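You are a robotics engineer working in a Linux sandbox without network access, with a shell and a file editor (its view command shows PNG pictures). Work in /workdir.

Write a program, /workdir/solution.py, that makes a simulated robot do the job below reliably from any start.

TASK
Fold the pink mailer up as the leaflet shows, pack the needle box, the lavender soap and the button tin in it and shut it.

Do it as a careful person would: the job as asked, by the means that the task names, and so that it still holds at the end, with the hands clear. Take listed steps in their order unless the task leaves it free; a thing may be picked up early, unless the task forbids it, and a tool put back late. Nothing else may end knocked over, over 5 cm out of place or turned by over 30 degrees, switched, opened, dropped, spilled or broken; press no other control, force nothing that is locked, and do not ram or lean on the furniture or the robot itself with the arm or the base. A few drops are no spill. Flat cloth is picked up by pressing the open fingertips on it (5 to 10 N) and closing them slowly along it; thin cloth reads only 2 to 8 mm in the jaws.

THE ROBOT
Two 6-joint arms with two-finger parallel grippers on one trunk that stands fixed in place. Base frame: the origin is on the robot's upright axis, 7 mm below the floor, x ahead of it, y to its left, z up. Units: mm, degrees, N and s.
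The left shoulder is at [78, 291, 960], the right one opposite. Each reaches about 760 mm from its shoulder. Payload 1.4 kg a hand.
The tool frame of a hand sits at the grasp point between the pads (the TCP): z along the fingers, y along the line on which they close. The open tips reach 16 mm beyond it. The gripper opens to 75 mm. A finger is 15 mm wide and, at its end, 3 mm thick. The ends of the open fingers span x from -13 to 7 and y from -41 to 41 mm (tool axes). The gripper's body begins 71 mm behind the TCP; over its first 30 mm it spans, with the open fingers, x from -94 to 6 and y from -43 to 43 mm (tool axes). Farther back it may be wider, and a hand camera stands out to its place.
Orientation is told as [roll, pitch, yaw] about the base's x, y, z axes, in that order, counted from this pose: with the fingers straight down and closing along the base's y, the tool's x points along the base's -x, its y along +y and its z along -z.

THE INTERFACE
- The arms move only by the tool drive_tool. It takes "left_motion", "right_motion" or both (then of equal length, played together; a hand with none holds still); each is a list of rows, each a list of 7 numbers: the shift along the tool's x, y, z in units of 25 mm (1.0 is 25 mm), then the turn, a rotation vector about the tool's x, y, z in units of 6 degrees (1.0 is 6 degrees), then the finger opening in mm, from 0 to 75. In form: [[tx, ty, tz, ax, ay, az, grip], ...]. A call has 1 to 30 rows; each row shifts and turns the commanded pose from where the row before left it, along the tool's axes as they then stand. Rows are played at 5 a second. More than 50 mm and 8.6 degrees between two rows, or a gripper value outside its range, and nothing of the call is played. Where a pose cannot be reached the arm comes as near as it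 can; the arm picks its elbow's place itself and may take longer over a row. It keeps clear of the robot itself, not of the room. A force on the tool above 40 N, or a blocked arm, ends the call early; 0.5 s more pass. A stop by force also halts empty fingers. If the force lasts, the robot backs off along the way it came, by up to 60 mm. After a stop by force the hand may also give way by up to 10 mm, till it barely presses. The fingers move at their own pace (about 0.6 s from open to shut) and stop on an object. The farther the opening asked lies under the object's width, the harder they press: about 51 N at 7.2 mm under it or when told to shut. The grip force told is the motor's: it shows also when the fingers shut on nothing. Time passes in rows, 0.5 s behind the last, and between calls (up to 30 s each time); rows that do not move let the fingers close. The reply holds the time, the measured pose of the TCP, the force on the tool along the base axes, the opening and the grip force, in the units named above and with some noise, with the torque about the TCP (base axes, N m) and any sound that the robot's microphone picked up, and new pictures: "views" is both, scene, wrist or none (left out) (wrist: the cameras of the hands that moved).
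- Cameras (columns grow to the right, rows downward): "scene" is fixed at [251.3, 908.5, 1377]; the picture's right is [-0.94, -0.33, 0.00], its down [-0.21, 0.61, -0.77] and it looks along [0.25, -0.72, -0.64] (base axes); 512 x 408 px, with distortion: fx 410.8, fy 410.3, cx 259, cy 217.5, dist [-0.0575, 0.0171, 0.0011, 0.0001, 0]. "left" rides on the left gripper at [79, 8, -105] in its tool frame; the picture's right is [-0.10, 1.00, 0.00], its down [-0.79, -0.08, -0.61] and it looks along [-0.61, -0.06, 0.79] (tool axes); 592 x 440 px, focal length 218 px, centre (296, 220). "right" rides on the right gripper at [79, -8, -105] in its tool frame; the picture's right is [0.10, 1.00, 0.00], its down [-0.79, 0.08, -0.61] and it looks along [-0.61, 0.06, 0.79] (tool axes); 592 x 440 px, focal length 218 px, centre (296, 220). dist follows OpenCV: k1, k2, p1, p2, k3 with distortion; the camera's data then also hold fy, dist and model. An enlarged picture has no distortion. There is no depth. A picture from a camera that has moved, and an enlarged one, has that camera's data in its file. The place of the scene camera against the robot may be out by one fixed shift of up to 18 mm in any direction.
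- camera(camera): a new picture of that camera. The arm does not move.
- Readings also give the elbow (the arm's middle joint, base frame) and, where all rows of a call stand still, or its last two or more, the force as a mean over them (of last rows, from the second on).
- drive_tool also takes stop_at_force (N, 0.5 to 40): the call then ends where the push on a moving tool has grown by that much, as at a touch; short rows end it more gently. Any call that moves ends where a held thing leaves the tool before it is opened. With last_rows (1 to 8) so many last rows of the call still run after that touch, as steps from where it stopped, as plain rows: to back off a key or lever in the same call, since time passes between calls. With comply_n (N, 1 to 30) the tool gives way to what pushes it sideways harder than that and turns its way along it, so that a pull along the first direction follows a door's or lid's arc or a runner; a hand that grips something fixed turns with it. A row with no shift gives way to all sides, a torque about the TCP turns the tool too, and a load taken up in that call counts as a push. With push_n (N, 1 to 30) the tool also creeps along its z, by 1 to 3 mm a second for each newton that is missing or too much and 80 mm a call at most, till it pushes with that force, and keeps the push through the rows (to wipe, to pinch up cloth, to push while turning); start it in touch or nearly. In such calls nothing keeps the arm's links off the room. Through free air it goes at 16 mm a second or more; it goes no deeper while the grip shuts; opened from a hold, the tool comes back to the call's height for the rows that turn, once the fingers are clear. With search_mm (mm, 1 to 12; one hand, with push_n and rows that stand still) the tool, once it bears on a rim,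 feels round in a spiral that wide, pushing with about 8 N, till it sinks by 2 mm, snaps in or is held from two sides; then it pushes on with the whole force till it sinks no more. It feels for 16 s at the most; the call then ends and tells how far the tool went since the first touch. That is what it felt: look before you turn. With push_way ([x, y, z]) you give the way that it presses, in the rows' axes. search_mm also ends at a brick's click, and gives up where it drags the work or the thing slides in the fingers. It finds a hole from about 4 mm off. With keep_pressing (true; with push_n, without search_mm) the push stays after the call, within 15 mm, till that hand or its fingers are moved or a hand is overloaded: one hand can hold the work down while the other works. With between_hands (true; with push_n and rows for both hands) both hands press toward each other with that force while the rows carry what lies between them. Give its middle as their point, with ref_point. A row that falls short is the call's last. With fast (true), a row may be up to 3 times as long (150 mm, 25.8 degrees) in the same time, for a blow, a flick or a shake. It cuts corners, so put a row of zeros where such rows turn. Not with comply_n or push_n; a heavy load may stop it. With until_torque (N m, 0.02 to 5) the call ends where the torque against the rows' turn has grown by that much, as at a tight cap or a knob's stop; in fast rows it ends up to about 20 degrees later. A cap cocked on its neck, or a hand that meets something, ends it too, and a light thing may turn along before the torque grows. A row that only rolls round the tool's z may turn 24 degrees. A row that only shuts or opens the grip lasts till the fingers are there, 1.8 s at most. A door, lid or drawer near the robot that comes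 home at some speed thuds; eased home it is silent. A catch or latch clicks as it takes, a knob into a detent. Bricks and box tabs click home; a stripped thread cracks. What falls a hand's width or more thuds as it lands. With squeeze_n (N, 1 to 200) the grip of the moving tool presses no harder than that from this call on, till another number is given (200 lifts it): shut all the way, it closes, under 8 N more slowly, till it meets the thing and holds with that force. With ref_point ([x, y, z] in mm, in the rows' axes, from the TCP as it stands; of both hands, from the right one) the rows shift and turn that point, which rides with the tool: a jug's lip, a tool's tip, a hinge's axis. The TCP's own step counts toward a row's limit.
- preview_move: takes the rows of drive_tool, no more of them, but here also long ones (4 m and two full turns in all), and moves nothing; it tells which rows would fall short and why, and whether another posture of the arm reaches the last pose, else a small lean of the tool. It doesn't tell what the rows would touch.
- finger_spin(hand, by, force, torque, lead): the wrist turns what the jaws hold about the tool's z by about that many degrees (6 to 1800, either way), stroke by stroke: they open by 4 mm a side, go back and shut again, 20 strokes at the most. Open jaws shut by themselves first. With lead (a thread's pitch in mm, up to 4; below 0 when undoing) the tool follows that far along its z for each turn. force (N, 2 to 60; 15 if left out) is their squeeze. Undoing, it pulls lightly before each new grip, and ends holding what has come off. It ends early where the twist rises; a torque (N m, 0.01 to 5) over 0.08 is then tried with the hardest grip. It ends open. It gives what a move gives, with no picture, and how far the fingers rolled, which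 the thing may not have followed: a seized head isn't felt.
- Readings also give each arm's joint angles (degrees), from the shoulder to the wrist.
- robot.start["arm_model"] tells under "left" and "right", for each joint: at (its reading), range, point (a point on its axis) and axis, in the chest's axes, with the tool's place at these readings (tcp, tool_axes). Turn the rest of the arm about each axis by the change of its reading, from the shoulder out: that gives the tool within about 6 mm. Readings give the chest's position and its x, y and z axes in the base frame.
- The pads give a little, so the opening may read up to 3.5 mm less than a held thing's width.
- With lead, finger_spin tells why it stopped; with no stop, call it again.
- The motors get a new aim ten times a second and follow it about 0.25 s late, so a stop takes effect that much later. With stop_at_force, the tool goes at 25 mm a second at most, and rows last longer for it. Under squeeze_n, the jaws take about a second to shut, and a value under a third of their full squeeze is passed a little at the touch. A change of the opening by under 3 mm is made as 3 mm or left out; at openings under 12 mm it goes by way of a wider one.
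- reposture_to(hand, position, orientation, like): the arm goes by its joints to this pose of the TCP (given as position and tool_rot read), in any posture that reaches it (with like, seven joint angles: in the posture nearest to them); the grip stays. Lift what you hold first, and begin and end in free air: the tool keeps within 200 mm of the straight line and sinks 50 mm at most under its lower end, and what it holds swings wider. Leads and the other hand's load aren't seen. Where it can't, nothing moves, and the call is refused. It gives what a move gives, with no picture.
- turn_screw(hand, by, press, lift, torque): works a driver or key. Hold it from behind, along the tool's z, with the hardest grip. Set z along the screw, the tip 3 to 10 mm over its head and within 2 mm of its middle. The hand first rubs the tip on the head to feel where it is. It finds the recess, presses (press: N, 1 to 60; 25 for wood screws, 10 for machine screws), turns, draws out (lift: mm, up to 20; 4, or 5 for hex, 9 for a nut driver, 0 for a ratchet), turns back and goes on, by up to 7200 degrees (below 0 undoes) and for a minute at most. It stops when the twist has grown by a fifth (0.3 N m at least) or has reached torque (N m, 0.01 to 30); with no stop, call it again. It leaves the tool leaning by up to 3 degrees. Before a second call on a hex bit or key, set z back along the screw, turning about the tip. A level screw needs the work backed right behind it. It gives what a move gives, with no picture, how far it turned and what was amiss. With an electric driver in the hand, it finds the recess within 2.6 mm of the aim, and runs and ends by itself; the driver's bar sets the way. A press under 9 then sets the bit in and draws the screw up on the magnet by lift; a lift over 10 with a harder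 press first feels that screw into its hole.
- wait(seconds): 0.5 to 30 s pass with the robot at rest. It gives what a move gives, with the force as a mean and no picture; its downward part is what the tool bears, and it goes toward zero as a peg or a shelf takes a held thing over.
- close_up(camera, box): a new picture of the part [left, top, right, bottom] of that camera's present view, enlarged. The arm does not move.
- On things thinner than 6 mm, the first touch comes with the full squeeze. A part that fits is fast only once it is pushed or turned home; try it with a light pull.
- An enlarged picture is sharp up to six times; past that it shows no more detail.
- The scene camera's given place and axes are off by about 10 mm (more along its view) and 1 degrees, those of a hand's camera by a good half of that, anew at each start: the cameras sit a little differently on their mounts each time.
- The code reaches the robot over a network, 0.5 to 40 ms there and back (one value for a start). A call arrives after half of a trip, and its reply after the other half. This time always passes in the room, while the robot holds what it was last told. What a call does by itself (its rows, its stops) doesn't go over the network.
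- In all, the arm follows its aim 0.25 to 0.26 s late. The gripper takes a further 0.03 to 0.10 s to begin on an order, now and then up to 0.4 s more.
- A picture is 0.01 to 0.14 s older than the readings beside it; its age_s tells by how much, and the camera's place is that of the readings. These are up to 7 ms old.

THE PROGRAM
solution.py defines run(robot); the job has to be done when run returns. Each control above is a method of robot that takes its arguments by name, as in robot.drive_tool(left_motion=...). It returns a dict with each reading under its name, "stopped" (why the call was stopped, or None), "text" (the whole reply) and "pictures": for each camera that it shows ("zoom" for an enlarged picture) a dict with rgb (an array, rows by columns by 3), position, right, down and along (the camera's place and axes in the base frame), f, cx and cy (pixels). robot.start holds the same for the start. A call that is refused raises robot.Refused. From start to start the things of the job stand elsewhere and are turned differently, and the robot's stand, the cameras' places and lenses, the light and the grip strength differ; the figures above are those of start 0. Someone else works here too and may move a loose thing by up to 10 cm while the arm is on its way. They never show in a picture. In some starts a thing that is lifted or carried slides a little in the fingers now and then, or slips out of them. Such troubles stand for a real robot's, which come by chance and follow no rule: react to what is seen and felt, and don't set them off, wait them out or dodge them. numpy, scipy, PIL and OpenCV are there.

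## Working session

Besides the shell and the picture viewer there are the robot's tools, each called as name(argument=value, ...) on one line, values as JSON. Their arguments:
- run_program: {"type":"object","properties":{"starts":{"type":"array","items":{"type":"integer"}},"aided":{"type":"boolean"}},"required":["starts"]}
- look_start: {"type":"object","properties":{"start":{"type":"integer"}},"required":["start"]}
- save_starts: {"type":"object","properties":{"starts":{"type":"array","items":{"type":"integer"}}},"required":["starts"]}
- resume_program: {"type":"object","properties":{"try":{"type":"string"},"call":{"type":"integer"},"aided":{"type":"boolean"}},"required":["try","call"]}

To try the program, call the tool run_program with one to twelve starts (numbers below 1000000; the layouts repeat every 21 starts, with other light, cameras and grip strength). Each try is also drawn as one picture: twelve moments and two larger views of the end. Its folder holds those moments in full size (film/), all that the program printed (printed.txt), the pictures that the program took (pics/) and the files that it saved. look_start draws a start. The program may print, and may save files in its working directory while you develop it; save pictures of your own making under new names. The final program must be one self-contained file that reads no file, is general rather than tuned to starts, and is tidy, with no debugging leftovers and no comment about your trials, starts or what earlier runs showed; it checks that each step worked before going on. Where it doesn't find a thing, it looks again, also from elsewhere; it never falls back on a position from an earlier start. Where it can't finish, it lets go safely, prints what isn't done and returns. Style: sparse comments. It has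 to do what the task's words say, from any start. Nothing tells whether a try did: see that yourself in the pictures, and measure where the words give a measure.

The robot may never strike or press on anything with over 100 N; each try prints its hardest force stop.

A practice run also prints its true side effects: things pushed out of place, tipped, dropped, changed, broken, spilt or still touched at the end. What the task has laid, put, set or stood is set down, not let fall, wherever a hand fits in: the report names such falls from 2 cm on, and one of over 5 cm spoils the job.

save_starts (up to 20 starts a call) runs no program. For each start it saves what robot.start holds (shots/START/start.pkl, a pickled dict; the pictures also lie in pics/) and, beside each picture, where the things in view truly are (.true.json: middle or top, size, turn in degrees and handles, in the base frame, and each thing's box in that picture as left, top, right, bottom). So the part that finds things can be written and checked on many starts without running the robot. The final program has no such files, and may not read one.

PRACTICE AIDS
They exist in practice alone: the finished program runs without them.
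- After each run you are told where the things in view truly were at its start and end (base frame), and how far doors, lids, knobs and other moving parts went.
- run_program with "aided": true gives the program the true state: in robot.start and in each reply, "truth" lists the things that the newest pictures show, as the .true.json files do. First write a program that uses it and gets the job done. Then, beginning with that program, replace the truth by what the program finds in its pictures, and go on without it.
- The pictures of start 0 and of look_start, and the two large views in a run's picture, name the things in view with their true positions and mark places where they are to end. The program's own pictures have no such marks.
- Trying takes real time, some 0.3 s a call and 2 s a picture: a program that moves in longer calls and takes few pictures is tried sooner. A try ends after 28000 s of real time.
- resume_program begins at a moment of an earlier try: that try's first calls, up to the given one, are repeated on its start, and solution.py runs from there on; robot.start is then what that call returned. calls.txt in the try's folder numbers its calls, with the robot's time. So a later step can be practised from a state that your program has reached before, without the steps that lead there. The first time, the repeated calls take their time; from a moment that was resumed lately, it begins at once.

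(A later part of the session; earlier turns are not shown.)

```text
truly, at the start (base frame, mm): pink mailer middle [423.0, 362.0, 745.0], turned -53.0 degrees; needle box middle [594.0, -40.0, 760.0], turned -168.0 degrees; pink mailer inside top [426.0, 364.0, 747.0], turned -53.0 degrees; lavender soap middle [608.0, -134.0, 760.0], turned -177.0 degrees; button tin middle [580.0, 54.0, 760.0], turned -172.0 degrees; pink mailer front wall middle [349.0, 306.0, 745.0], turned to 0.0 degrees (shut 90.0, open 0.0); pink mailer right front ear middle [422.0, 211.0, 745.0], turned to -0.0 degrees (shut 90.0, open 0.0); pink mailer left front ear middle [277.0, 402.0, 745.0], turned to -0.0 degrees (shut 90.0, open 0.0); pink mailer right outer wall middle [504.0, 254.0, 745.0], turned to -0.0 degrees (shut 90.0, open 0.0); pink mailer left outer wall middle [341.0, 469.0, 745.0], turned to -0.0 degrees (shut 90.0, open 0.0); pink mailer right wall top middle [528.0, 222.0, 745.0], turned to 0.0 degrees (shut 90.0, open 0.0); pink mailer back wall middle [497.0, 418.0, 745.0], turned to -0.0 degrees (shut 90.0, open 0.0); pink mailer left wall top middle [317.0, 501.0, 745.0], turned to 0.0 degrees (shut 90.0, open 0.0); pink mailer right inner wall middle [552.0, 191.0, 745.0], turned to 0.0 degrees (shut 90.0, open 0.0); pink mailer right back ear middle [568.0, 321.0, 745.0], turned to 0.0 degrees (shut 90.0, open 0.0); pink mailer left back ear middle [423.0, 513.0, 745.0], turned to 0.0 degrees (shut 90.0, open 0.0)
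truly, at the end (base frame, mm): pink mailer middle [423.0, -19.0, 745.0], turned -73.0 degrees; pink mailer right wall top middle [451.0, -110.0, 818.0], turned to 91.7 degrees (shut 90.0, open 0.0); pink mailer right front ear middle [421.0, -119.0, 781.0], turned to 89.5 degrees (shut 90.0, open 0.0); pink mailer right outer wall middle [452.0, -113.0, 782.0], turned to 89.6 degrees (shut 90.0, open 0.0); pink mailer right inner wall middle [450.0, -106.0, 782.0], turned to 87.8 degrees (shut 90.0, open 0.0); pink mailer right lid wing middle [450.0, -101.0, 789.0], turned to 91.8 degrees (shut 90.0, open 0.0); pink mailer left wall top middle [395.0, 72.0, 818.0], turned to 91.9 degrees (shut 90.0, open 0.0); pink mailer left outer wall middle [394.0, 75.0, 782.0], turned to 89.6 degrees (shut 90.0, open 0.0); pink mailer left lid wing middle [400.0, 64.0, 789.0], turned to 92.2 degrees (shut 90.0, open 0.0); pink mailer front wall middle [369.0, -36.0, 782.0], turned to 89.3 degrees (shut 90.0, open 0.0); pink mailer tuck flap middle [372.0, -35.0, 781.0], turned to 88.3 degrees (shut 90.0, open 0.0)
truly, parts that move: pink mailer front wall turns from 90 (shut) to 0 (open) degrees: 0 at the start, 0 to 147.4 on the way, 89.3 at the end; pink mailer right front ear turns from 90 (shut) to 0 (open) degrees: -0 at the start, -27.9 to 145.1 on the way, 89.5 at the end; pink mailer left front ear turns from 90 (shut) to 0 (open) degrees: -0 at the start, -27.9 to 145.2 on the way, 89.5 at the end; pink mailer right outer wall turns from 90 (shut) to 0 (open) degrees: -0 at the start, -0 to 92.5 on the way, 89.6 at the end; pink mailer left outer wall turns from 90 (shut) to 0 (open) degrees: -0 at the start, -0 to 90.3 on the way, 89.6 at the end; pink mailer right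 wall top turns from 90 (shut) to 0 (open) degrees: 0 at the start, -1.9 to 94.8 on the way, 91.7 at the end; pink mailer back wall turns from 90 (shut) to 0 (open) degrees: -0 at the start, -1.4 to 139.2 on the way, 91 at the end; pink mailer left wall top turns from 90 (shut) to 0 (open) degrees: 0 at the start, 0 to 94.2 on the way, 91.9 at the end
The mailer is folded, packed and shut.
DONE

start 91: the program ran to its end; ended at 2082 s after 894 calls; force stops 0; side effects: none; picture: runs/125_start91/film.png
truly, at the start (base frame, mm): pink mailer middle [356.0, 199.0, 733.0], turned -69.0 degrees; needle box middle [564.0, -96.0, 748.0], turned -50.0 degrees; pink mailer inside top [360.0, 201.0, 735.0], turned -69.0 degrees; lavender soap middle [641.0, -39.0, 748.0], turned -59.0 degrees; button tin middle [488.0, -152.0, 748.0], turned -54.0 degrees; pink mailer front wall middle [269.0, 166.0, 733.0], turned to 0.0 degrees (shut 90.0, open 0.0); pink mailer right front ear middle [313.0, 54.0, 733.0], turned to -0.0 degrees (shut 90.0, open 0.0); pink mailer right outer wall middle [404.0, 73.0, 733.0], turned to -0.0 degrees (shut 90.0, open 0.0); pink mailer left front ear middle [227.0, 278.0, 733.0], turned to -0.0 degrees (shut 90.0, open 0.0); pink mailer back wall middle [443.0, 233.0, 733.0], turned to -0.0 degrees (shut 90.0, open 0.0); pink mailer right wall top middle [419.0, 36.0, 733.0], turned to 0.0 degrees (shut 90.0, open 0.0); pink mailer left outer wall middle [307.0, 325.0, 733.0], turned to -0.0 degrees (shut 90.0, open 0.0); pink mailer right back ear middle [484.0, 120.0, 733.0], turned to 0.0 degrees (shut 90.0, open 0.0); pink mailer right inner wall middle [433.0, -1.0, 733.0], turned to 0.0 degrees (shut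 90.0, open 0.0); pink mailer left wall top middle [293.0, 362.0, 733.0], turned to 0.0 degrees (shut 90.0, open 0.0); pink mailer left back ear middle [398.0, 344.0, 733.0], turned to 0.0 degrees (shut 90.0, open 0.0)
truly, at the end (base frame, mm): pink mailer middle [457.0, 84.0, 733.0], turned -76.0 degrees; pink mailer left wall top middle [434.0, 176.0, 806.0], turned to 90.4 degrees (shut 90.0, open 0.0); pink mailer left outer wall middle [433.0, 180.0, 770.0], turned to 89.6 degrees (shut 90.0, open 0.0); pink mailer left lid wing middle [438.0, 169.0, 777.0], turned to 89.8 degrees (shut 90.0, open 0.0); pink mailer lid middle [457.0, 84.0, 804.0], turned to 91.4 degrees (shut 90.0, open 0.0); pink mailer front wall middle [401.0, 70.0, 769.0], turned to 89.4 degrees (shut 90.0, open 0.0); pink mailer tuck flap middle [404.0, 71.0, 768.0], turned to 88.2 degrees (shut 90.0, open 0.0); pink mailer back wall middle [511.0, 97.0, 770.0], turned to 91.0 degrees (shut 90.0, open 0.0)
truly, parts that move: pink mailer front wall turns from 90 (shut) to 0 (open) degrees: 0 at the start, 0 to 147.9 on the way, 89.4 at the end; pink mailer right front ear turns from 90 (shut) to 0 (open) degrees: -0 at the start, -30 to 143.1 on the way, 89.5 at the end; pink mailer right outer wall turns from 90 (shut) to 0 (open) degrees: -0 at the start, -2.7 to 92.7 on the way, 89.6 at the end; pink mailer left front ear turns from 90 (shut) to 0 (open) degrees: -0 at the start, -30 to 145.2 on the way, 89.5 at the end; pink mailer back wall turns from 90 (shut) to 0 (open) degrees: -0 at the start, -1.1 to 143.8 on the way, 91 at the end; pink mailer right wall top turns from 90 (shut) to 0 (open) degrees: 0 at the start, -0.5 to 90.2 on the way, 87.5 at the end; pink mailer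 left outer wall turns from 90 (shut) to 0 (open) degrees: -0 at the start, -0 to 90.3 on the way, 89.6 at the end; pink mailer right back ear turns from 90 (shut) to 0 (open) degrees: 0 at the start, -19.3 to 146.7 on the way, 89.5 at the end
The mailer is folded, packed and shut.
DONE

start 94: the program ran to its end; ended at 2155 s after 972 calls; force stops 0; side effects: none; picture: runs/125_start94/film.png
truly, at the start (base frame, mm): pink mailer middle [462.0, 71.0, 743.0], turned -97.0 degrees; needle box middle [512.0, -295.0, 758.0], turned -106.0 degrees; pink mailer inside top [465.0, 70.0, 745.0], turned -97.0 degrees; lavender soap middle [601.0, -326.0, 758.0], turned -115.0 degrees; button tin middle [422.0, -263.0, 758.0], turned -110.0 degrees; pink mailer front wall middle [370.0, 83.0, 743.0], turned to 0.0 degrees (shut 90.0, open 0.0); pink mailer right front ear middle [355.0, -37.0, 743.0], turned to -0.0 degrees (shut 90.0, open 0.0); pink mailer left front ear middle [386.0, 202.0, 743.0], turned to -0.0 degrees (shut 90.0, open 0.0); pink mailer right outer wall middle [444.0, -63.0, 743.0], turned to -0.0 degrees (shut 90.0, open 0.0); pink mailer left outer wall middle [479.0, 204.0, 743.0], turned to -0.0 degrees (shut 90.0, open 0.0); pink mailer right wall top middle [439.0, -103.0, 743.0], turned to 0.0 degrees (shut 90.0, open 0.0); pink mailer back wall middle [554.0, 59.0, 743.0], turned to -0.0 degrees (shut 90.0, open 0.0); pink mailer left wall top middle [484.0, 244.0, 743.0], turned to 0.0 degrees (shut 90.0, open 0.0); pink mailer right inner wall middle [434.0, -142.0, 743.0], turned to 0.0 degrees (shut 90.0, open 0.0); pink mailer right back ear middle [537.0, -60.0, 743.0], turned to 0.0 degrees (shut 90.0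, open 0.0); pink mailer left back ear middle [568.0, 178.0, 743.0], turned to 0.0 degrees (shut 90.0, open 0.0)
truly, at the end (base frame, mm): pink mailer middle [423.0, -34.0, 743.0], turned -73.0 degrees; narrow cream board middle [512.0, -295.0, 746.0], turned -110.0 degrees; pink mailer right wall top middle [450.0, -125.0, 816.0], turned to 93.2 degrees (shut 90.0, open 0.0); pink mailer right front ear middle [420.0, -134.0, 779.0], turned to 89.5 degrees (shut 90.0, open 0.0); pink mailer right outer wall middle [451.0, -128.0, 780.0], turned to 89.6 degrees (shut 90.0, open 0.0); pink mailer right inner wall middle [449.0, -121.0, 780.0], turned to 86.3 degrees (shut 90.0, open 0.0); pink mailer right lid wing middle [450.0, -117.0, 787.0], turned to 89.6 degrees (shut 90.0, open 0.0); pink mailer left wall top middle [395.0, 57.0, 816.0], turned to 91.7 degrees (shut 90.0, open 0.0); pink mailer left outer wall middle [394.0, 61.0, 780.0], turned to 89.6 degrees (shut 90.0, open 0.0); pink mailer front wall middle [368.0, -50.0, 780.0], turned to 89.3 degrees (shut 90.0, open 0.0); pink mailer tuck flap middle [371.0, -49.0, 779.0], turned to 88.2 degrees (shut 90.0, open 0.0); pink mailer left back ear middle [425.0, 66.0, 778.0], turned to 89.5 degrees (shut 90.0, open 0.0); pink mailer left lid wing middle [400.0, 49.0, 787.0], turned to 92.6 degrees (shut 90.0, open 0.0); pink mailer lid middle [423.0, -34.0, 814.0], turned to 91.4 degrees (shut 90.0, open 0.0)
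truly, parts that move: pink mailer front wall turns from 90 (shut) to 0 (open) degrees: 0 at the start, 0 to 147.9 on the way, 89.3 at the end; pink mailer right front ear turns from 90 (shut) to 0 (open) degrees: -0 at the start, -29.9 to 145 on the way, 89.5 at the end; pink mailer left front ear turns from 90 (shut) to 0 (open) degrees: -0 at the start, -29.9 to 143.7 on the way, 89.5 at the end; pink mailer right outer wall turns from 90 (shut) to 0 (open) degrees: -0 at the start, -0 to 92.2 on the way, 89.6 at the end; pink mailer left outer wall turns from 90 (shut) to 0 (open) degrees: -0 at the start, -0.1 to 90.3 on the way, 89.6 at the end; pink mailer right wall top turns from 90 (shut) to 0 (open) degrees: 0 at the start, -1.3 to 94.8 on the way, 93.2 at the end; pink mailer back wall turns from 90 (shut) to 0 (open) degrees: -0 at the start, -1.4 to 142.5 on the way, 91 at the end; pink mailer left wall top turns from 90 (shut) to 0 (open) degrees: 0 at the start, -1 to 94.2 on the way, 91.7 at the end
The mailer is folded, packed and shut.
DONE

start 99: the program ran to its end; ended at 1982 s after 872 calls; force stops 0; side effects: none; picture: runs/125_start99/film.png
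truly, at the start (base frame, mm): pink mailer middle [299.0, 142.0, 737.0], turned -65.0 degrees; needle box middle [433.0, -287.0, 751.0], turned 162.0 degrees; pink mailer inside top [303.0, 143.0, 738.0], turned -65.0 degrees; lavender soap middle [398.0, -375.0, 752.0], turned 153.0 degrees; button tin middle [468.0, -199.0, 752.0], turned 158.0 degrees; pink mailer right outer wall middle [356.0, 19.0, 737.0], turned to -0.0 degrees (shut 90.0, open 0.0); pink mailer front wall middle [215.0, 103.0, 737.0], turned to 0.0 degrees (shut 90.0, open 0.0); pink mailer right front ear middle [266.0, -6.0, 737.0], turned to -0.0 degrees (shut 90.0, open 0.0); pink mailer back wall middle [384.0, 180.0, 737.0], turned to -0.0 degrees (shut 90.0, open 0.0); pink mailer right back ear middle [433.0, 71.0, 737.0], turned to 0.0 degrees (shut 90.0, open 0.0); pink mailer right wall top middle [372.0, -17.0, 737.0], turned to 0.0 degrees (shut 90.0, open 0.0); narrow cream board middle [433.0, -287.0, 739.0], turned 158.0 degrees; pink mailer right inner wall middle [389.0, -53.0, 737.0], turned to 0.0 degrees (shut 90.0, open 0.0); pink mailer left outer wall middle [243.0, 264.0, 737.0], turned to -0.0 degrees (shut 90.0, open 0.0); pink mailer left front ear middle [166.0, 212.0, 737.0], turned to -0.0 degrees (shut 90.0, open 0.0); pink mailer lid middle [467.0, 219.0, 737.0], turned to -0.0 degrees (shut 90.0, open 0.0)
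truly, at the end (base frame, mm): pink mailer middle [431.0, 8.0, 737.0], turned -74.0 degrees; narrow cream board middle [433.0, -287.0, 739.0], turned 158.0 degrees; pink mailer left wall top middle [406.0, 99.0, 810.0], turned to 91.5 degrees (shut 90.0, open 0.0); pink mailer left outer wall middle [405.0, 103.0, 774.0], turned to 89.6 degrees (shut 90.0, open 0.0); pink mailer left lid wing middle [410.0, 91.0, 781.0], turned to 92.7 degrees (shut 90.0, open 0.0); pink mailer right wall top middle [457.0, -84.0, 810.0], turned to 93.1 degrees (shut 90.0, open 0.0); pink mailer right front ear middle [426.0, -92.0, 772.0], turned to 89.5 degrees (shut 90.0, open 0.0); pink mailer right outer wall middle [458.0, -87.0, 774.0], turned to 89.6 degrees (shut 90.0, open 0.0); pink mailer right inner wall middle [456.0, -80.0, 774.0], turned to 86.3 degrees (shut 90.0, open 0.0)
truly, parts that move: pink mailer right outer wall turns from 90 (shut) to 0 (open) degrees: -0 at the start, -0 to 92.1 on the way, 89.6 at the end; pink mailer front wall turns from 90 (shut) to 0 (open) degrees: 0 at the start, 0 to 153.5 on the way, 89.3 at the end; pink mailer right front ear turns from 90 (shut) to 0 (open) degrees: -0 at the start, -51.9 to 144.8 on the way, 89.5 at the end; pink mailer back wall turns from 90 (shut) to 0 (open) degrees: -0 at the start, -1.6 to 141.9 on the way, 90.9 at the end; pink mailer right back ear turns from 90 (shut) to 0 (open) degrees: 0 at the start, -14.1 to 145.3 on the way, 89.5 at the end; pink mailer right wall top turns from 90 (shut) to 0 (open) degrees: 0 at the start, -0.8 to 94.9 on the way, 93.1 at the end; pink mailer right inner wall turns from 90 (shut) to 0 (open) degrees: 0 at the start, 0 to 129.7 on the way, 86.3 at the end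; pink mailer left outer wall turns from 90 (shut) to 0 (open) degrees: -0 at the start, -0 to 90.3 on the way, 89.6 at the end
The mailer is folded, packed and shut.
DONE

start 102: the program ran to its end; ended at 2003 s after 871 calls; force stops 0; side effects: none; picture: runs/125_start102/film.png
truly, at the start (base frame, mm): pink mailer middle [460.0, 276.0, 739.0], turned -99.0 degrees; needle box middle [513.0, -128.0, 753.0], turned -97.0 degrees; pink mailer inside top [464.0, 276.0, 740.0], turned -99.0 degrees; lavender soap middle [606.0, -147.0, 754.0], turned -106.0 degrees; button tin middle [420.0, -110.0, 754.0], turned -101.0 degrees; pink mailer right front ear middle [351.0, 172.0, 739.0], turned to -0.0 degrees (shut 90.0, open 0.0); pink mailer right outer wall middle [439.0, 143.0, 739.0], turned to -0.0 degrees (shut 90.0, open 0.0); pink mailer right wall top middle [433.0, 104.0, 739.0], turned to 0.0 degrees (shut 90.0, open 0.0); pink mailer front wall middle [369.0, 291.0, 739.0], turned to 0.0 degrees (shut 90.0, open 0.0); pink mailer right inner wall middle [427.0, 65.0, 739.0], turned to 0.0 degrees (shut 90.0, open 0.0); pink mailer right back ear middle [532.0, 143.0, 739.0], turned to 0.0 degrees (shut 90.0, open 0.0); pink mailer back wall middle [552.0, 262.0, 739.0], turned to -0.0 degrees (shut 90.0, open 0.0); pink mailer left front ear middle [389.0, 409.0, 739.0], turned to -0.0 degrees (shut 90.0, open 0.0); pink mailer left outer wall middle [481.0, 410.0, 739.0], turned to -0.0 degrees (shut 90.0, open 0.0); pink mailer right lid wing middle [624.0, 135.0, 739.0], turned to 0.0 degrees (shut 90.0, open 0.0); pink mailer left back ear middle [570.0, 381.0, 739.0], turned to 0.0 degrees (shut 90.0, open 0.0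)
truly, at the end (base frame, mm): pink mailer middle [424.0, 99.0, 739.0], turned -70.0 degrees; pink mailer left wall top middle [391.0, 188.0, 812.0], turned to 90.8 degrees (shut 90.0, open 0.0); pink mailer left outer wall middle [390.0, 191.0, 776.0], turned to 89.6 degrees (shut 90.0, open 0.0); pink mailer left lid wing middle [396.0, 179.0, 783.0], turned to 93.6 degrees (shut 90.0, open 0.0); pink mailer lid middle [425.0, 99.0, 810.0], turned to 91.5 degrees (shut 90.0, open 0.0); pink mailer back wall middle [477.0, 118.0, 776.0], turned to 90.9 degrees (shut 90.0, open 0.0); pink mailer tuck flap middle [374.0, 80.0, 774.0], turned to 88.2 degrees (shut 90.0, open 0.0); pink mailer front wall middle [371.0, 79.0, 775.0], turned to 89.3 degrees (shut 90.0, open 0.0); narrow cream board middle [513.0, -128.0, 741.0], turned -101.0 degrees
truly, parts that move: pink mailer right front ear turns from 90 (shut) to 0 (open) degrees: -0 at the start, -39.6 to 145.2 on the way, 89.5 at the end; pink mailer right outer wall turns from 90 (shut) to 0 (open) degrees: -0 at the start, -1.7 to 92.2 on the way, 89.6 at the end; pink mailer right wall top turns from 90 (shut) to 0 (open) degrees: 0 at the start, -0.2 to 94.9 on the way, 93.1 at the end; pink mailer front wall turns from 90 (shut) to 0 (open) degrees: 0 at the start, 0 to 150.6 on the way, 89.3 at the end; pink mailer right inner wall turns from 90 (shut) to 0 (open) degrees: 0 at the start, 0 to 126 on the way, 86.3 at the end; pink mailer right back ear turns from 90 (shut) to 0 (open) degrees: 0 at the start, -20.1 to 145.4 on the way, 89.5 at the end; pink mailer back wall turns from 90 (shut) to 0 (open) degrees: -0 at the start, -1.5 to 144 on the way, 90.9 at the end; pink mailer left front ear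 turns from 90 (shut) to 0 (open) degrees: -0 at the start, -41.6 to 144.3 on the way, 89.5 at the end
The mailer is folded, packed and shut.
DONE

start 84: the program ran to its end; ended at 1838 s after 826 calls; force stops 0; side effects: none; picture: runs/125_start84/film.png
truly, at the start (base frame, mm): pink mailer middle [424.0, 273.0, 734.0], turned -23.0 degrees; needle box middle [448.0, -164.0, 748.0], turned -107.0 degrees; pink mailer inside top [425.0, 276.0, 735.0], turned -23.0 degrees; lavender soap middle [536.0, -198.0, 749.0], turned -116.0 degrees; button tin middle [359.0, -130.0, 749.0], turned -111.0 degrees; pink mailer front wall middle [388.0, 187.0, 734.0], turned to 0.0 degrees (shut 90.0, open 0.0); pink mailer left front ear middle [278.0, 235.0, 734.0], turned to -0.0 degrees (shut 90.0, open 0.0); pink mailer right front ear middle [499.0, 142.0, 734.0], turned to -0.0 degrees (shut 90.0, open 0.0); pink mailer left outer wall middle [299.0, 325.0, 734.0], turned to -0.0 degrees (shut 90.0, open 0.0); pink mailer left wall top middle [263.0, 341.0, 734.0], turned to 0.0 degrees (shut 90.0, open 0.0); pink mailer right outer wall middle [548.0, 220.0, 734.0], turned to -0.0 degrees (shut 90.0, open 0.0); pink mailer back wall middle [460.0, 359.0, 734.0], turned to -0.0 degrees (shut 90.0, open 0.0); pink mailer left inner wall middle [227.0, 356.0, 734.0], turned to 0.0 degrees (shut 90.0, open 0.0); pink mailer left back ear middle [349.0, 404.0, 734.0], turned to 0.0 degrees (shut 90.0, open 0.0); pink mailer right wall top middle [585.0, 205.0, 734.0], turned to 0.0 degrees (shut 90.0, open 0.0); pink mailer right back ear middle [570.0, 311.0, 734.0], turned to 0.0 degrees (shut 90.0, open 0.0)
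truly, at the end (base frame, mm): pink mailer middle [464.0, 48.0, 734.0], turned -80.0 degrees; pink mailer left wall top middle [448.0, 142.0, 807.0], turned to 87.4 degrees (shut 90.0, open 0.0); pink mailer left outer wall middle [447.0, 146.0, 771.0], turned to 89.6 degrees (shut 90.0, open 0.0); pink mailer left inner wall middle [448.0, 139.0, 771.0], turned to 92.0 degrees (shut 90.0, open 0.0); pink mailer left lid wing middle [451.0, 133.0, 778.0], turned to 93.7 degrees (shut 90.0, open 0.0); narrow cream board middle [448.0, -164.0, 736.0], turned -111.0 degrees; pink mailer lid middle [464.0, 49.0, 805.0], turned to 91.5 degrees (shut 90.0, open 0.0); pink mailer front wall middle [408.0, 39.0, 770.0], turned to 89.4 degrees (shut 90.0, open 0.0); pink mailer tuck flap middle [411.0, 39.0, 769.0], turned to 88.2 degrees (shut 90.0, open 0.0)
truly, parts that move: pink mailer front wall turns from 90 (shut) to 0 (open) degrees: 0 at the start, 0 to 149.2 on the way, 89.4 at the end; pink mailer left front ear turns from 90 (shut) to 0 (open) degrees: -0 at the start, -35 to 144.2 on the way, 89.5 at the end; pink mailer right front ear turns from 90 (shut) to 0 (open) degrees: -0 at the start, -35 to 144.8 on the way, 89.5 at the end; pink mailer left outer wall turns from 90 (shut) to 0 (open) degrees: -0 at the start, -0 to 90.3 on the way, 89.6 at the end; pink mailer left wall top turns from 90 (shut) to 0 (open) degrees: 0 at the start, -0.2 to 91 on the way, 87.4 at the end; pink mailer right outer wall turns from 90 (shut) to 0 (open) degrees: -0 at the start, -1.5 to 93.4 on the way, 89.6 at the end; pink mailer back wall turns from 90 (shut) to 0 (open) degrees: -0 at the start, -0.4 to 142.4 on the way, 90.9 at the end; pink mailer left inner wall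 turns from 90 (shut) to 0 (open) degrees: 0 at the start, 0 to 138.8 on the way, 92 at the end
The mailer is folded, packed and shut.
DONE

start 100: the program ran to its end; ended at 2091 s after 920 calls; force stops 0; side effects: none; picture: runs/125_start100/film.png
truly, at the start (base frame, mm): pink mailer middle [457.0, 249.0, 733.0], turned 156.0 degrees; needle box middle [520.0, -233.0, 748.0], turned 21.0 degrees; pink mailer inside top [455.0, 245.0, 735.0], turned 156.0 degrees; lavender soap middle [492.0, -142.0, 748.0], turned 12.0 degrees; button tin middle [547.0, -324.0, 748.0], turned 17.0 degrees; pink mailer right lid wing middle [277.0, 128.0, 733.0], turned to 0.0 degrees (shut 90.0, open 0.0); pink mailer right back ear middle [310.0, 215.0, 733.0], turned to 0.0 degrees (shut 90.0, open 0.0); pink mailer lid middle [381.0, 81.0, 733.0], turned to -0.0 degrees (shut 90.0, open 0.0); pink mailer back wall middle [419.0, 164.0, 733.0], turned to -0.0 degrees (shut 90.0, open 0.0); pink mailer tuck flap middle [346.0, 1.0, 733.0], turned to -0.0 degrees (shut 90.0, open 0.0); pink mailer right outer wall middle [334.0, 304.0, 733.0], turned to -0.0 degrees (shut 90.0, open 0.0); pink mailer right wall top middle [297.0, 321.0, 733.0], turned to 0.0 degrees (shut 90.0, open 0.0); pink mailer right inner wall middle [261.0, 337.0, 733.0], turned to 0.0 degrees (shut 90.0, open 0.0); pink mailer left lid wing middle [486.0, 35.0, 733.0], turned to 0.0 degrees (shut 90.0, open 0.0); pink mailer left back ear middle [529.0, 116.0, 733.0], turned to 0.0 degrees (shut 90.0, open 0.0); pink mailer right front ear middle [385.0, 382.0, 733.0], turned to -0.0 degrees (shut 90.0, open 0.0)
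truly, at the end (base frame, mm): pink mailer left wall top middle [398.0, 192.0, 806.0], turned to 90.9 degrees (shut 90.0, open 0.0); pink mailer left outer wall middle [397.0, 195.0, 770.0], turned to 89.6 degrees (shut 90.0, open 0.0); pink mailer left lid wing middle [404.0, 184.0, 777.0], turned to 93.0 degrees (shut 90.0, open 0.0); pink mailer left inner wall middle [400.0, 188.0, 770.0], turned to 88.5 degrees (shut 90.0, open 0.0); narrow cream board middle [520.0, -234.0, 736.0], turned 17.0 degrees; pink mailer lid middle [432.0, 103.0, 804.0], turned to 91.4 degrees (shut 90.0, open 0.0); pink mailer back wall middle [484.0, 122.0, 770.0], turned to 91.0 degrees (shut 90.0, open 0.0); pink mailer tuck flap middle [381.0, 84.0, 769.0], turned to 88.2 degrees (shut 90.0, open 0.0); pink mailer front wall middle [379.0, 83.0, 770.0], turned to 89.3 degrees (shut 90.0, open 0.0)
truly, parts that move: pink mailer right lid wing turns from 90 (shut) to 0 (open) degrees: 0 at the start, -3.1 to 166.9 on the way, 89.2 at the end; pink mailer right back ear turns from 90 (shut) to 0 (open) degrees: 0 at the start, -16 to 145.1 on the way, 89.5 at the end; pink mailer lid turns from 90 (shut) to 0 (open) degrees: -0 at the start, -79.1 to 106.2 on the way, 91.4 at the end; pink mailer back wall turns from 90 (shut) to 0 (open) degrees: -0 at the start, -1.6 to 142.4 on the way, 91 at the end; pink mailer tuck flap turns from 90 (shut) to 0 (open) degrees: -0 at the start, -0.4 to 124.5 on the way, 88.2 at the end; pink mailer right outer wall turns from 90 (shut) to 0 (open) degrees: -0 at the start, -1.4 to 92.5 on the way, 89.6 at the end; pink mailer right wall top turns from 90 (shut) to 0 (open) degrees: 0 at the start, -0.2 to 94.9 on the way, 93.1 at the end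; pink mailer right inner wall turns from 90 (shut) to 0 (open) degrees: 0 at the start, -0.1 to 132 on the way, 86.4 at the end
The mailer is folded, packed and shut.
DONE

start 93: the program ran to its end; ended at 1733 s after 758 calls; force stops 0; side effects: none; picture: runs/125_start93/film.png
truly, at the start (base frame, mm): pink mailer middle [438.0, -28.0, 736.0], turned -31.0 degrees; needle box middle [362.0, -337.0, 750.0], turned 101.0 degrees; pink mailer inside top [440.0, -24.0, 737.0], turned -31.0 degrees; lavender soap middle [268.0, -349.0, 751.0], turned 92.0 degrees; button tin middle [456.0, -325.0, 751.0], turned 97.0 degrees; pink mailer left front ear middle [287.0, -43.0, 736.0], turned to -0.0 degrees (shut 90.0, open 0.0); pink mailer left wall top middle [288.0, 63.0, 736.0], turned to 0.0 degrees (shut 90.0, open 0.0); pink mailer left outer wall middle [322.0, 43.0, 736.0], turned to -0.0 degrees (shut 90.0, open 0.0); pink mailer left inner wall middle [255.0, 84.0, 736.0], turned to 0.0 degrees (shut 90.0, open 0.0); pink mailer left back ear middle [383.0, 113.0, 736.0], turned to 0.0 degrees (shut 90.0, open 0.0); pink mailer front wall middle [389.0, -107.0, 736.0], turned to 0.0 degrees (shut 90.0, open 0.0); narrow cream board middle [362.0, -337.0, 738.0], turned 97.0 degrees; pink mailer back wall middle [486.0, 52.0, 736.0], turned to -0.0 degrees (shut 90.0, open 0.0); pink mailer left lid wing middle [436.0, 189.0, 736.0], turned to 0.0 degrees (shut 90.0, open 0.0); pink mailer right front ear middle [493.0, -168.0, 736.0], turned to -0.0 degrees (shut 90.0, open 0.0); pink mailer lid middle [534.0, 130.0, 736.0], turned to -0.0 degrees (shut 90.0, open 0.0)
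truly, at the end (base frame, mm): pink mailer middle [421.0, -20.0, 736.0], turned -67.0 degrees; narrow cream board middle [363.0, -338.0, 738.0], turned 97.0 degrees; pink mailer right wall top middle [457.0, -108.0, 809.0], turned to 91.1 degrees (shut 90.0, open 0.0); pink mailer right front ear middle [428.0, -120.0, 771.0], turned to 89.5 degrees (shut 90.0, open 0.0); pink mailer right outer wall middle [459.0, -111.0, 773.0], turned to 89.6 degrees (shut 90.0, open 0.0); pink mailer right inner wall middle [456.0, -105.0, 773.0], turned to 88.3 degrees (shut 90.0, open 0.0); pink mailer right lid wing middle [456.0, -100.0, 780.0], turned to 90.7 degrees (shut 90.0, open 0.0); pink mailer left wall top middle [384.0, 67.0, 809.0], turned to 90.7 degrees (shut 90.0, open 0.0); pink mailer left back ear middle [412.0, 79.0, 771.0], turned to 89.5 degrees (shut 90.0, open 0.0); pink mailer left outer wall middle [383.0, 70.0, 773.0], turned to 89.6 degrees (shut 90.0, open 0.0); pink mailer left lid wing middle [389.0, 61.0, 780.0], turned to 89.2 degrees (shut 90.0, open 0.0); pink mailer front wall middle [368.0, -42.0, 772.0], turned to 89.3 degrees (shut 90.0, open 0.0); pink mailer tuck flap middle [371.0, -41.0, 771.0], turned to 88.3 degrees (shut 90.0, open 0.0); pink mailer lid middle [421.0, -20.0, 807.0], turned to 91.4 degrees (shut 90.0, open 0.0)
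truly, parts that move: pink mailer left front ear turns from 90 (shut) to 0 (open) degrees: -0 at the start, -62.1 to 144.9 on the way, 89.5 at the end; pink mailer left wall top turns from 90 (shut) to 0 (open) degrees: 0 at the start, -0.9 to 94.2 on the way, 90.7 at the end; pink mailer left outer wall turns from 90 (shut) to 0 (open) degrees: -0 at the start, -0 to 90.3 on the way, 89.6 at the end; pink mailer left inner wall turns from 90 (shut) to 0 (open) degrees: 0 at the start, 0 to 132.9 on the way, 88.7 at the end; pink mailer left back ear turns from 90 (shut) to 0 (open) degrees: 0 at the start, -17.3 to 145.5 on the way, 89.5 at the end; pink mailer front wall turns from 90 (shut) to 0 (open) degrees: 0 at the start, 0 to 156.6 on the way, 89.3 at the end; pink mailer back wall turns from 90 (shut) to 0 (open) degrees: -0 at the start, -1.3 to 143 on the way, 91 at the end; pink mailer left lid wing turns from 90 (shut) to 0 (open) degrees: 0 at the start, 0 to 162.1 on the way, 89.2 at the end
The mailer is folded, packed and shut.
DONE

start 104: the program ran to its end; ended at 1720 s after 781 calls; force stops 0; side effects: none; picture: runs/125_start104/film.png
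truly, at the start (base frame, mm): pink mailer middle [463.0, 57.0, 737.0], turned -96.0 degrees; needle box middle [541.0, -369.0, 752.0], turned 62.0 degrees; pink mailer inside top [467.0, 57.0, 739.0], turned -96.0 degrees; lavender soap middle [461.0, -319.0, 752.0], turned 53.0 degrees; button tin middle [622.0, -420.0, 752.0], turned 58.0 degrees; pink mailer front wall middle [371.0, 67.0, 737.0], turned to 0.0 degrees (shut 90.0, open 0.0); pink mailer right front ear middle [359.0, -52.0, 737.0], turned to -0.0 degrees (shut 90.0, open 0.0); pink mailer left front ear middle [386.0, 187.0, 737.0], turned to -0.0 degrees (shut 90.0, open 0.0); pink mailer right outer wall middle [448.0, -77.0, 737.0], turned to -0.0 degrees (shut 90.0, open 0.0); pink mailer right wall top middle [444.0, -117.0, 737.0], turned to 0.0 degrees (shut 90.0, open 0.0); pink mailer left outer wall middle [478.0, 191.0, 737.0], turned to -0.0 degrees (shut 90.0, open 0.0); pink mailer right inner wall middle [439.0, -156.0, 737.0], turned to 0.0 degrees (shut 90.0, open 0.0); pink mailer left wall top middle [483.0, 231.0, 737.0], turned to 0.0 degrees (shut 90.0, open 0.0); pink mailer back wall middle [556.0, 47.0, 737.0], turned to -0.0 degrees (shut 90.0, open 0.0); pink mailer right back ear middle [541.0, -73.0, 737.0], turned to 0.0 degrees (shut 90.0, open 0.0); pink mailer left inner wall middle [487.0, 270.0, 737.0], turned to 0.0 degrees (shut 90.0, open 0.0)
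truly, at the end (base frame, mm): narrow cream board middle [542.0, -369.0, 740.0], turned 58.0 degrees; pink mailer right wall top middle [456.0, -116.0, 810.0], turned to 93.2 degrees (shut 90.0, open 0.0); pink mailer right front ear middle [427.0, -127.0, 773.0], turned to 89.5 degrees (shut 90.0, open 0.0); pink mailer right outer wall middle [458.0, -119.0, 774.0], turned to 89.6 degrees (shut 90.0, open 0.0); pink mailer right inner wall middle [455.0, -113.0, 774.0], turned to 86.3 degrees (shut 90.0, open 0.0); pink mailer right lid wing middle [455.0, -107.0, 781.0], turned to 90.6 degrees (shut 90.0, open 0.0); pink mailer left wall top middle [392.0, 63.0, 810.0], turned to 89.3 degrees (shut 90.0, open 0.0); pink mailer left outer wall middle [391.0, 66.0, 774.0], turned to 89.6 degrees (shut 90.0, open 0.0); pink mailer left lid wing middle [397.0, 56.0, 781.0], turned to 90.3 degrees (shut 90.0, open 0.0); pink mailer front wall middle [371.0, -46.0, 774.0], turned to 89.3 degrees (shut 90.0, open 0.0); pink mailer tuck flap middle [373.0, -45.0, 773.0], turned to 88.3 degrees (shut 90.0, open 0.0); pink mailer lid middle [424.0, -26.0, 808.0], turned to 91.4 degrees (shut 90.0, open 0.0)
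truly, parts that move: pink mailer front wall turns from 90 (shut) to 0 (open) degrees: 0 at the start, 0 to 150.5 on the way, 89.3 at the end; pink mailer right front ear turns from 90 (shut) to 0 (open) degrees: -0 at the start, -38.4 to 144.9 on the way, 89.5 at the end; pink mailer left front ear turns from 90 (shut) to 0 (open) degrees: -0 at the start, -41.4 to 145.3 on the way, 89.5 at the end; pink mailer right outer wall turns from 90 (shut) to 0 (open) degrees: -0 at the start, -0 to 92.1 on the way, 89.6 at the end; pink mailer right wall top turns from 90 (shut) to 0 (open) degrees: 0 at the start, -1.6 to 94.6 on the way, 93.2 at the end; pink mailer left outer wall turns from 90 (shut) to 0 (open) degrees: -0 at the start, -0.1 to 90.3 on the way, 89.6 at the end; pink mailer right inner wall turns from 90 (shut) to 0 (open) degrees: 0 at the start, 0 to 129.2 on the way, 86.3 at the end; pink mailer left wall top turns from 90 (shut) to 0 (open) degrees: 0 at the start, -0.1 to 92.2 on the way, 89.3 at the end
The mailer is folded, packed and shut.
DONE
```

```bash
cd /workdir; for d in runs/125_start*; do echo "$d steps $(grep -c '>>' $d/log.txt) shifts $(grep -c ' shift ' $d/log.txt) repeats: $(grep -o '>> [a-z_]*\( front\| back\)\?\( -\?1\| needle\| lavender\| button\)\?' $d/log.txt | sort | uniq -c | awk '$1>1{printf "%s%s%s x%s; ",$3,$4,$5,$1}') | $(grep -o '\(BOX\|SOAP\|TIN\)\[[^]]*\]' $d/log.txt | tr -d ' ' | tr '.' ',' | tr '\n' ' ')"; grep -h -o "TROUBLE.*\|WRONG\|## STOP.*\|[A-Z]*!\[[^]]*\]" $d/log.txt | cut -c1-130 | sed 's/^/      /'; done
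```

```text
runs/125_start100 steps 30 shifts 10 repeats: fold_earback1 x2; start_front x5;  | BOX[-29,1,10,] SOAP[31,8,10,] TIN[-1,8,27,] 
      ## STOP 578 stopped in row 4 (left hand): the held thing left the tool; the commanded pose is now the measured one
runs/125_start102 steps 27 shifts 11 repeats: fold_earback1 x2; start_front x2;  | BOX[-31,2,9,] SOAP[30,4,10,] TIN[-1,6,27,] 
      ## STOP 524 stopped in row 4 (left hand): the held thing left the tool; the commanded pose is now the measured one
runs/125_start104 steps 25 shifts 7 repeats:  | BOX[-31,-2,10,] SOAP[32,3,10,] TIN[-2,10,27,] TIN[2,9,27,] SOAP[36,2,10,] 
runs/125_start84 steps 26 shifts 9 repeats: fold_earback1 x2;  | BOX[-28,1,9,] SOAP[33,5,10,] TIN[-0,6,27,] TIN[6,5,27,] SOAP[36,5,10,] 
      ## STOP 482 stopped in row 4 (left hand): the held thing left the tool; the commanded pose is now the measured one
runs/125_start86 steps 27 shifts 14 repeats: fold_earfront1 x2; start_front x2;  | BOX[-33,-3,10,] SOAP[28,3,10,] TIN[-4,10,27,] TIN[1,7,27,] SOAP[32,5,10,] 
      ## STOP 477 stopped in row 3 (right hand): the held thing left the tool; the commanded pose is now the measured one
      ## STOP 479 stopped in row 7 (right hand): the held thing left the tool; the commanded pose is now the measured one
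      ## STOP 875 stopped in row 3 (right hand): the held thing left the tool; the commanded pose is now the measured one
runs/125_start87 steps 26 shifts 9 repeats: fold_earback1 x2;  | BOX[-35,6,9,] SOAP[29,7,10,] TIN[-5,10,27,] TIN[-3,14,27,] 
      BOX![ 561. -167.  761.]
      TIN![ 469. -141.  762.]
      SOAP![ 653. -192.  762.]
runs/125_start90 steps 25 shifts 15 repeats:  | BOX[-28,6,10,] SOAP[31,5,10,] TIN[-6,9,27,] 
      ## STOP 415 stopped in row 20 (right hand): the held thing left the tool; the commanded pose is now the measured one
      ## STOP 502 stopped in row 9 (left hand): the held thing left the tool; the commanded pose is now the measured one
      ## STOP 516 stopped in row 7 (left hand): the held thing left the tool; the commanded pose is now the measured one
runs/125_start91 steps 28 shifts 12 repeats: fold_earback1 x2; packlavender x2; packneedle x2;  | BOX[-29,3,10,] SOAP[30,12,10,] TIN[-1,7,27,] SOAP[33,13,10,] 
      ## STOP 525 stopped in row 12 (right hand): the held thing left the tool; the commanded pose is now the measured one
      TROUBLE the needle box is not in the fingers
      BOX![559. -91. 748.]
      TROUBLE the lavender soap is not where it was
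runs/125_start93 steps 26 shifts 5 repeats: start_lid x2;  | BOX[-30,3,9,] SOAP[30,8,10,] TIN[0,12,27,] 
      ## STOP 441 stopped in row 4 (left hand): the held thing left the tool; the commanded pose is now the measured one
runs/125_start94 steps 28 shifts 21 repeats: fold_earback1 x3; fold_earfront1 x2;  | BOX[-29,2,10,] SOAP[30,0,10,] TIN[-1,6,27,] 
      TROUBLE row 2 (row 2: the arm would meet the robot's body; short by 15.0 mm and 3.0 degrees)
      ## STOP 830 stopped in row 2 (right hand): the held thing left the tool; the commanded pose is now the measured one
runs/125_start98 steps 26 shifts 22 repeats: fold_earback1 x2;  | BOX[-31,-0,10,] SOAP[29,8,10,] TIN[1,7,27,] 
      BOX![513. -32. 755.]
      TIN![419. -22. 755.]
      BOARD![513. -32. 743.]
      ## STOP 595 stopped in row 4 (left hand): the held thing left the tool; the commanded pose is now the measured one
runs/125_start99 steps 29 shifts 8 repeats: fold_earback1 x2; start_front x2; start_side1 x3;  | BOX[-28,-1,9,] SOAP[31,-1,10,] TIN[0,4,27,] 
      ## STOP 438 stopped in row 20 (right hand): the held thing left the tool; the commanded pose is now the measured one
      ## STOP 526 stopped in row 7 (left hand): the held thing left the tool; the commanded pose is now the measured one
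```

View /workdir/runs/125_start98/film.png

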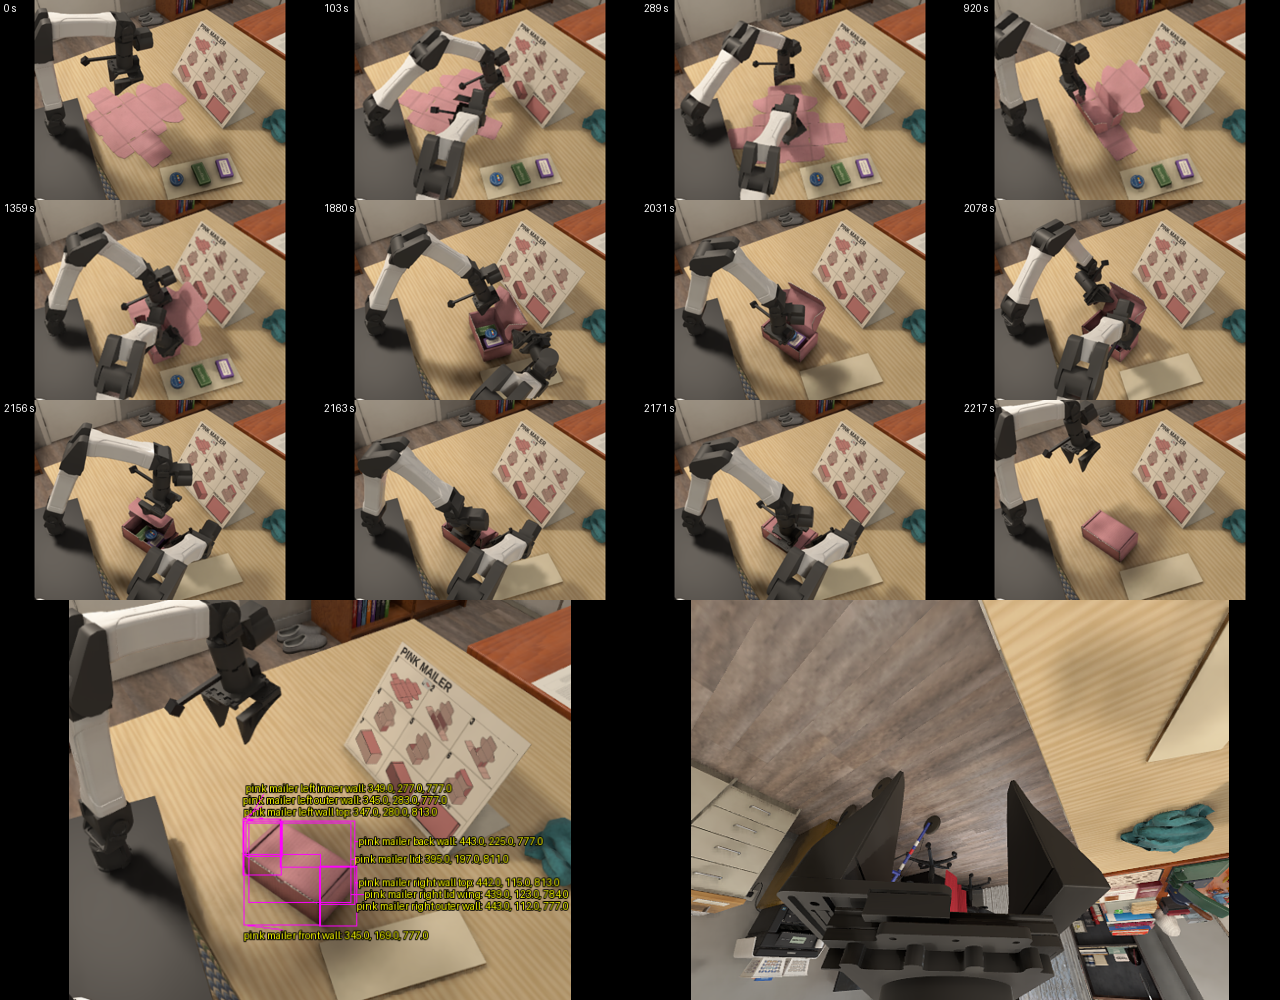

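```bash
cd /workdir && for s in 100 102 86 99 93; do ./lg.sh 125 $s | grep "^---\|>> start_lid\|>> start_front\|>> fold_front" | cut -c1-200; done; ./lg.sh 125 99 | grep "start_side 1" | cut -c1-250;  for s in 87 98; do ./lg.sh 125 $s | grep '!\[' | cut -c1-700; done
```

```text
--- runs/125_start100
>> start_lid plan 10 r == 106 [432, 216] y166 lid=13
>> start_front B [395 185 -150] 3 1|S [385 155 -171] 21 l|== 117 [406, 148] y-175 |plan 9 r == 136 [408, 150] y-174 t1 back=-2
>> start_front B None 3 49|plan 9 r == 158 [412, 154] y-172 t1 
>> start_front B None 2 69|plan 8 r == 178 [417, 159] y-170 t1 
>> start_front B None -3 89|plan 3 r == 197 [421, 167] y-168 front=9 lid=16
>> start_front B None 3 109|plan 9 r == 216 [422, 169] y-168 front=13
>> fold_front plan 8 l == 240 [423, 167] y-168 front=86 back=-0 fe-=-20 fe+=-20
--- runs/125_start102
>> start_lid plan 15 l == 121 lid=13
>> start_front plan 2 l == 141 [358, 164] y-46 front=10 lid=17
>> start_front B None 3 49|plan 9 l == 161 [358, 164] y-46 t1 front=16 back=-2
>> fold_front plan 11 r == 185 [363, 168] y-45 front=85 back=-0 fe-=-18 fe+=-17
--- runs/125_start86
>> start_lid plan 24 l == 110 [347, 251] y-47 lid=12
>> start_front plan 4 l == 129 [348, 252] y-47 front=10
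>> start_front B None 4 49|plan 10 l == 148 [351, 256] y-47 front=14
>> fold_front plan 9 r == 173 [355, 261] y-47 front=84 fe-=-12 fe+=-12
--- runs/125_start99
>> start_lid plan 14 l == 98 [299, 142] y-65 lid=14
>> start_front plan 5 l == 119 [299, 141] y-65 front=10
>> start_front B None 3 49|plan 9 l == 139 [299, 141] y-65 t1 front=17
>> fold_front B [395 80 -30] 6 1|S [378 145 -30] 27 r|== 150 [377, 157] y-33 t1 lid=17|plan 5 r == 173 [381, 158] y-31 front=86 fe-=-23 fe+=-23
--- runs/125_start93
>> start_lid plan 14 l == 99 [435, -32] y-30 
>> start_lid plan 14 l == 112 [433, -35] y-30 lid=12
>> start_front plan 1 l == 131 [433, -36] y-30 front=18 lid=15
>> fold_front plan 6 r == 152 [434, -36] y-30 front=87 fe-=-29 fe+=-29
>> start_side 1 plan 9 r == 358 
>> start_side 1 plan 9 r == 372 i+=2
>> start_side 1 B None 3 69|plan 9 r == 386 i+=28
>> raise_side 1 B [395 140 -80] 6 1|S [395 140 -80] 1 l|== 361 [404, 143] y-79 |plan 6 r == 382 [402, 142] y-80 front=83 o+=44 t+=3 i+=50 BOX![561 -167 761] TIN![469 -141 762]
>> pack needle box plan 3 r off [3 3 -2] 0 held [-1 9 1] above [10 2 1] slip [-1 -3 -7] drift [1 2 0] put [-35 6 9] 5 0 == 560 BOX[-35 6 9] SOAP![653 -192 762]
>> fold_back B [395 260 -120] 18 1|S [365 350 -70] 1 l|== 204 [389, 346] y-70 front=82|S [365 335 -100] 1 l|== 214 [386, 330] y-100 front=80|S [395 275 -120] 1 l|== 223 [416, 270] y-120 t1 lid=46 BOX![513 -32 755] TIN![419 -22 755]|plan 15 r == 243 [416, 270] y-120 back=73 lid=-32 be-=-8 be+=-8
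>> raise_side 1 B [410 290 -70] 27 8|S [320 275 -100] 1 l|== 428 [338, 268] y-100 |S [380 320 -85] 1 l|== 438 [400, 313] y-86 |S [410 290 -70] 1 l|== 450 [430, 288] y-71 BOARD![513 -32 743]|B [395 290 -65] 14 3|S [395 290 -65] 1 l|== 461 [415, 289] y-66 |plan 16 r == 483 [413, 288] y-66 back=67 o+=43 t+=2 i+=48
```

```bash
cd /workdir && for r in 118 120 123 125; do for d in runs/${r}_start*; do echo -n "${d#runs/}: "; ./lg.sh $r ${d##*start} | grep ">> start_front" | sed 's/.*plan/plan/' | grep -o "plan [0-9]* [lr]\|y-\?[0-9][0-9]* \| front=[0-9()]*\|TROUBLE" | tr '\n' ' ' | sed 's/plan [0-9]* /| /g; s/  */ /g'; echo; done; done; grep -n "def pins" -A14 src/55_strokes.py; grep -n "def tipped" -A12 src/30_model.py
```

```text
118_start21: | l y-21 
118_start23: | l y-48 
118_start25: | r y-146 
118_start26: | r y-143 
118_start28: | l y-54 
118_start29: | r y-150 
118_start34: | l front=17 
118_start35: | l y-20 
118_start36: | l y-67 front=16 
118_start38: | l y-36 
118_start39: | l y-47 
118_start40: | l y-43 
120_start22: | l y-42 
120_start24: | l y-33 
120_start27: | l y-6 front=14 front=20(14) 
120_start30: | l y-31 
120_start31: | l y-30 front=16 
120_start32: | r front=8 | r y-151 
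120_start33: | r y-138 | r y-138 
120_start37: | r y165 
120_start41: | l y-38 
120_start49: | l y-52 
120_start56: | l y-22 front=6 front=16(6) 
120_start57: | l y-66 front=16 
123_start44: | l y-49 
123_start45: | l y-33 
123_start47: | r y-142 
123_start52: | l y-32 
123_start58: | r TROUBLE y-169 | r y-167 | r y-167 
123_start62: | l y-38 
123_start63: | l y-30 
123_start69: | l y-20 
123_start70: | l y-54 
123_start77: | l y-37 front=6 front=20(6) 
123_start78: | l y-66 front=16 
123_start81: | l y-49 
125_start100: | r y-174 | r y-172 | r y-170 | r y-168 | r y-168 
125_start102: | l y-46 | l y-46 front=16 
125_start104: | l y-37 
125_start84: | l y-30 
125_start86: | l y-47 | l y-47 
125_start87: | l y-33 
125_start90: | l y-10 front=16 
125_start91: | l y-54 
125_start93: | l y-30 
125_start94: | l y-37 front=17 
125_start98: | l y-18 front=15 front=22(15) 
125_start99: | l y-65 | l y-65 front=17 
210:def pins(shape, spots, force=14, **more):
211-    """Holds that press the shut fingertips on some spots of the flat card."""
212-    return [dict(at=shape.at(*spot, CARD / 2), push=-force * Z, shape=shape, wish=upright, **more) for spot in spots]
213-
214-
215-def clasp(shape, wall, side, force=14):
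216-    """A hold that takes an ear and turns it down onto the floor, which also stands its wall upright."""
217-    ear, v = (wall + ' ear', side), 1 if wall == 'back' else -1
218-    stood, edge, rest = shape.folded({wall: 93, ear: 90}), (ear, (side * 131, v * 102), (0, v)), 93 - shape[wall]
219-    fingers = shape.way(0, sin(8 + v * rest / 2), -cos(8 + v * rest / 2))
220-    return dict(leading([stood], edge, steady=0)[1], at=rim(stood, edge)[0], first=rim(shape, edge)[0], grip=24, push=-force * Z,
221-                askew=shape.way(-v * rest, 0), roll=360, wish=lambda tools: (angle_to(tools[..., 2], fingers) / 20) ** 2)
222-
223-
224-def wall_grips(shape, sides, force=18):
146:    def tipped(self, roll):
147-        """The mailer tilted over its floor's front edge, or below 0 over the back edge."""
148-        return Mailer([*self.state[:4], roll, *self.state[5:]])
149-
150-    def toppled(self):
151-        """The mailer fallen over backward as far as its lid lets it."""
152-        turns, shifts = (each[EDGE_PANEL] for each in self.tipped(0).placements())
153-        _, v, w = self.local(shifts + np.einsum('nij,nj->ni', turns, EDGE_POINT)).T
154-        return self.tipped(-np.degrees(np.arctan2(w, v - HALF_DEPTH))[v > HALF_DEPTH + 40].min(initial=90))
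155-
156-    def at(self, u, v, w):
157-        return self.centre + self.axes @ vec(u, v, w)
158-
```

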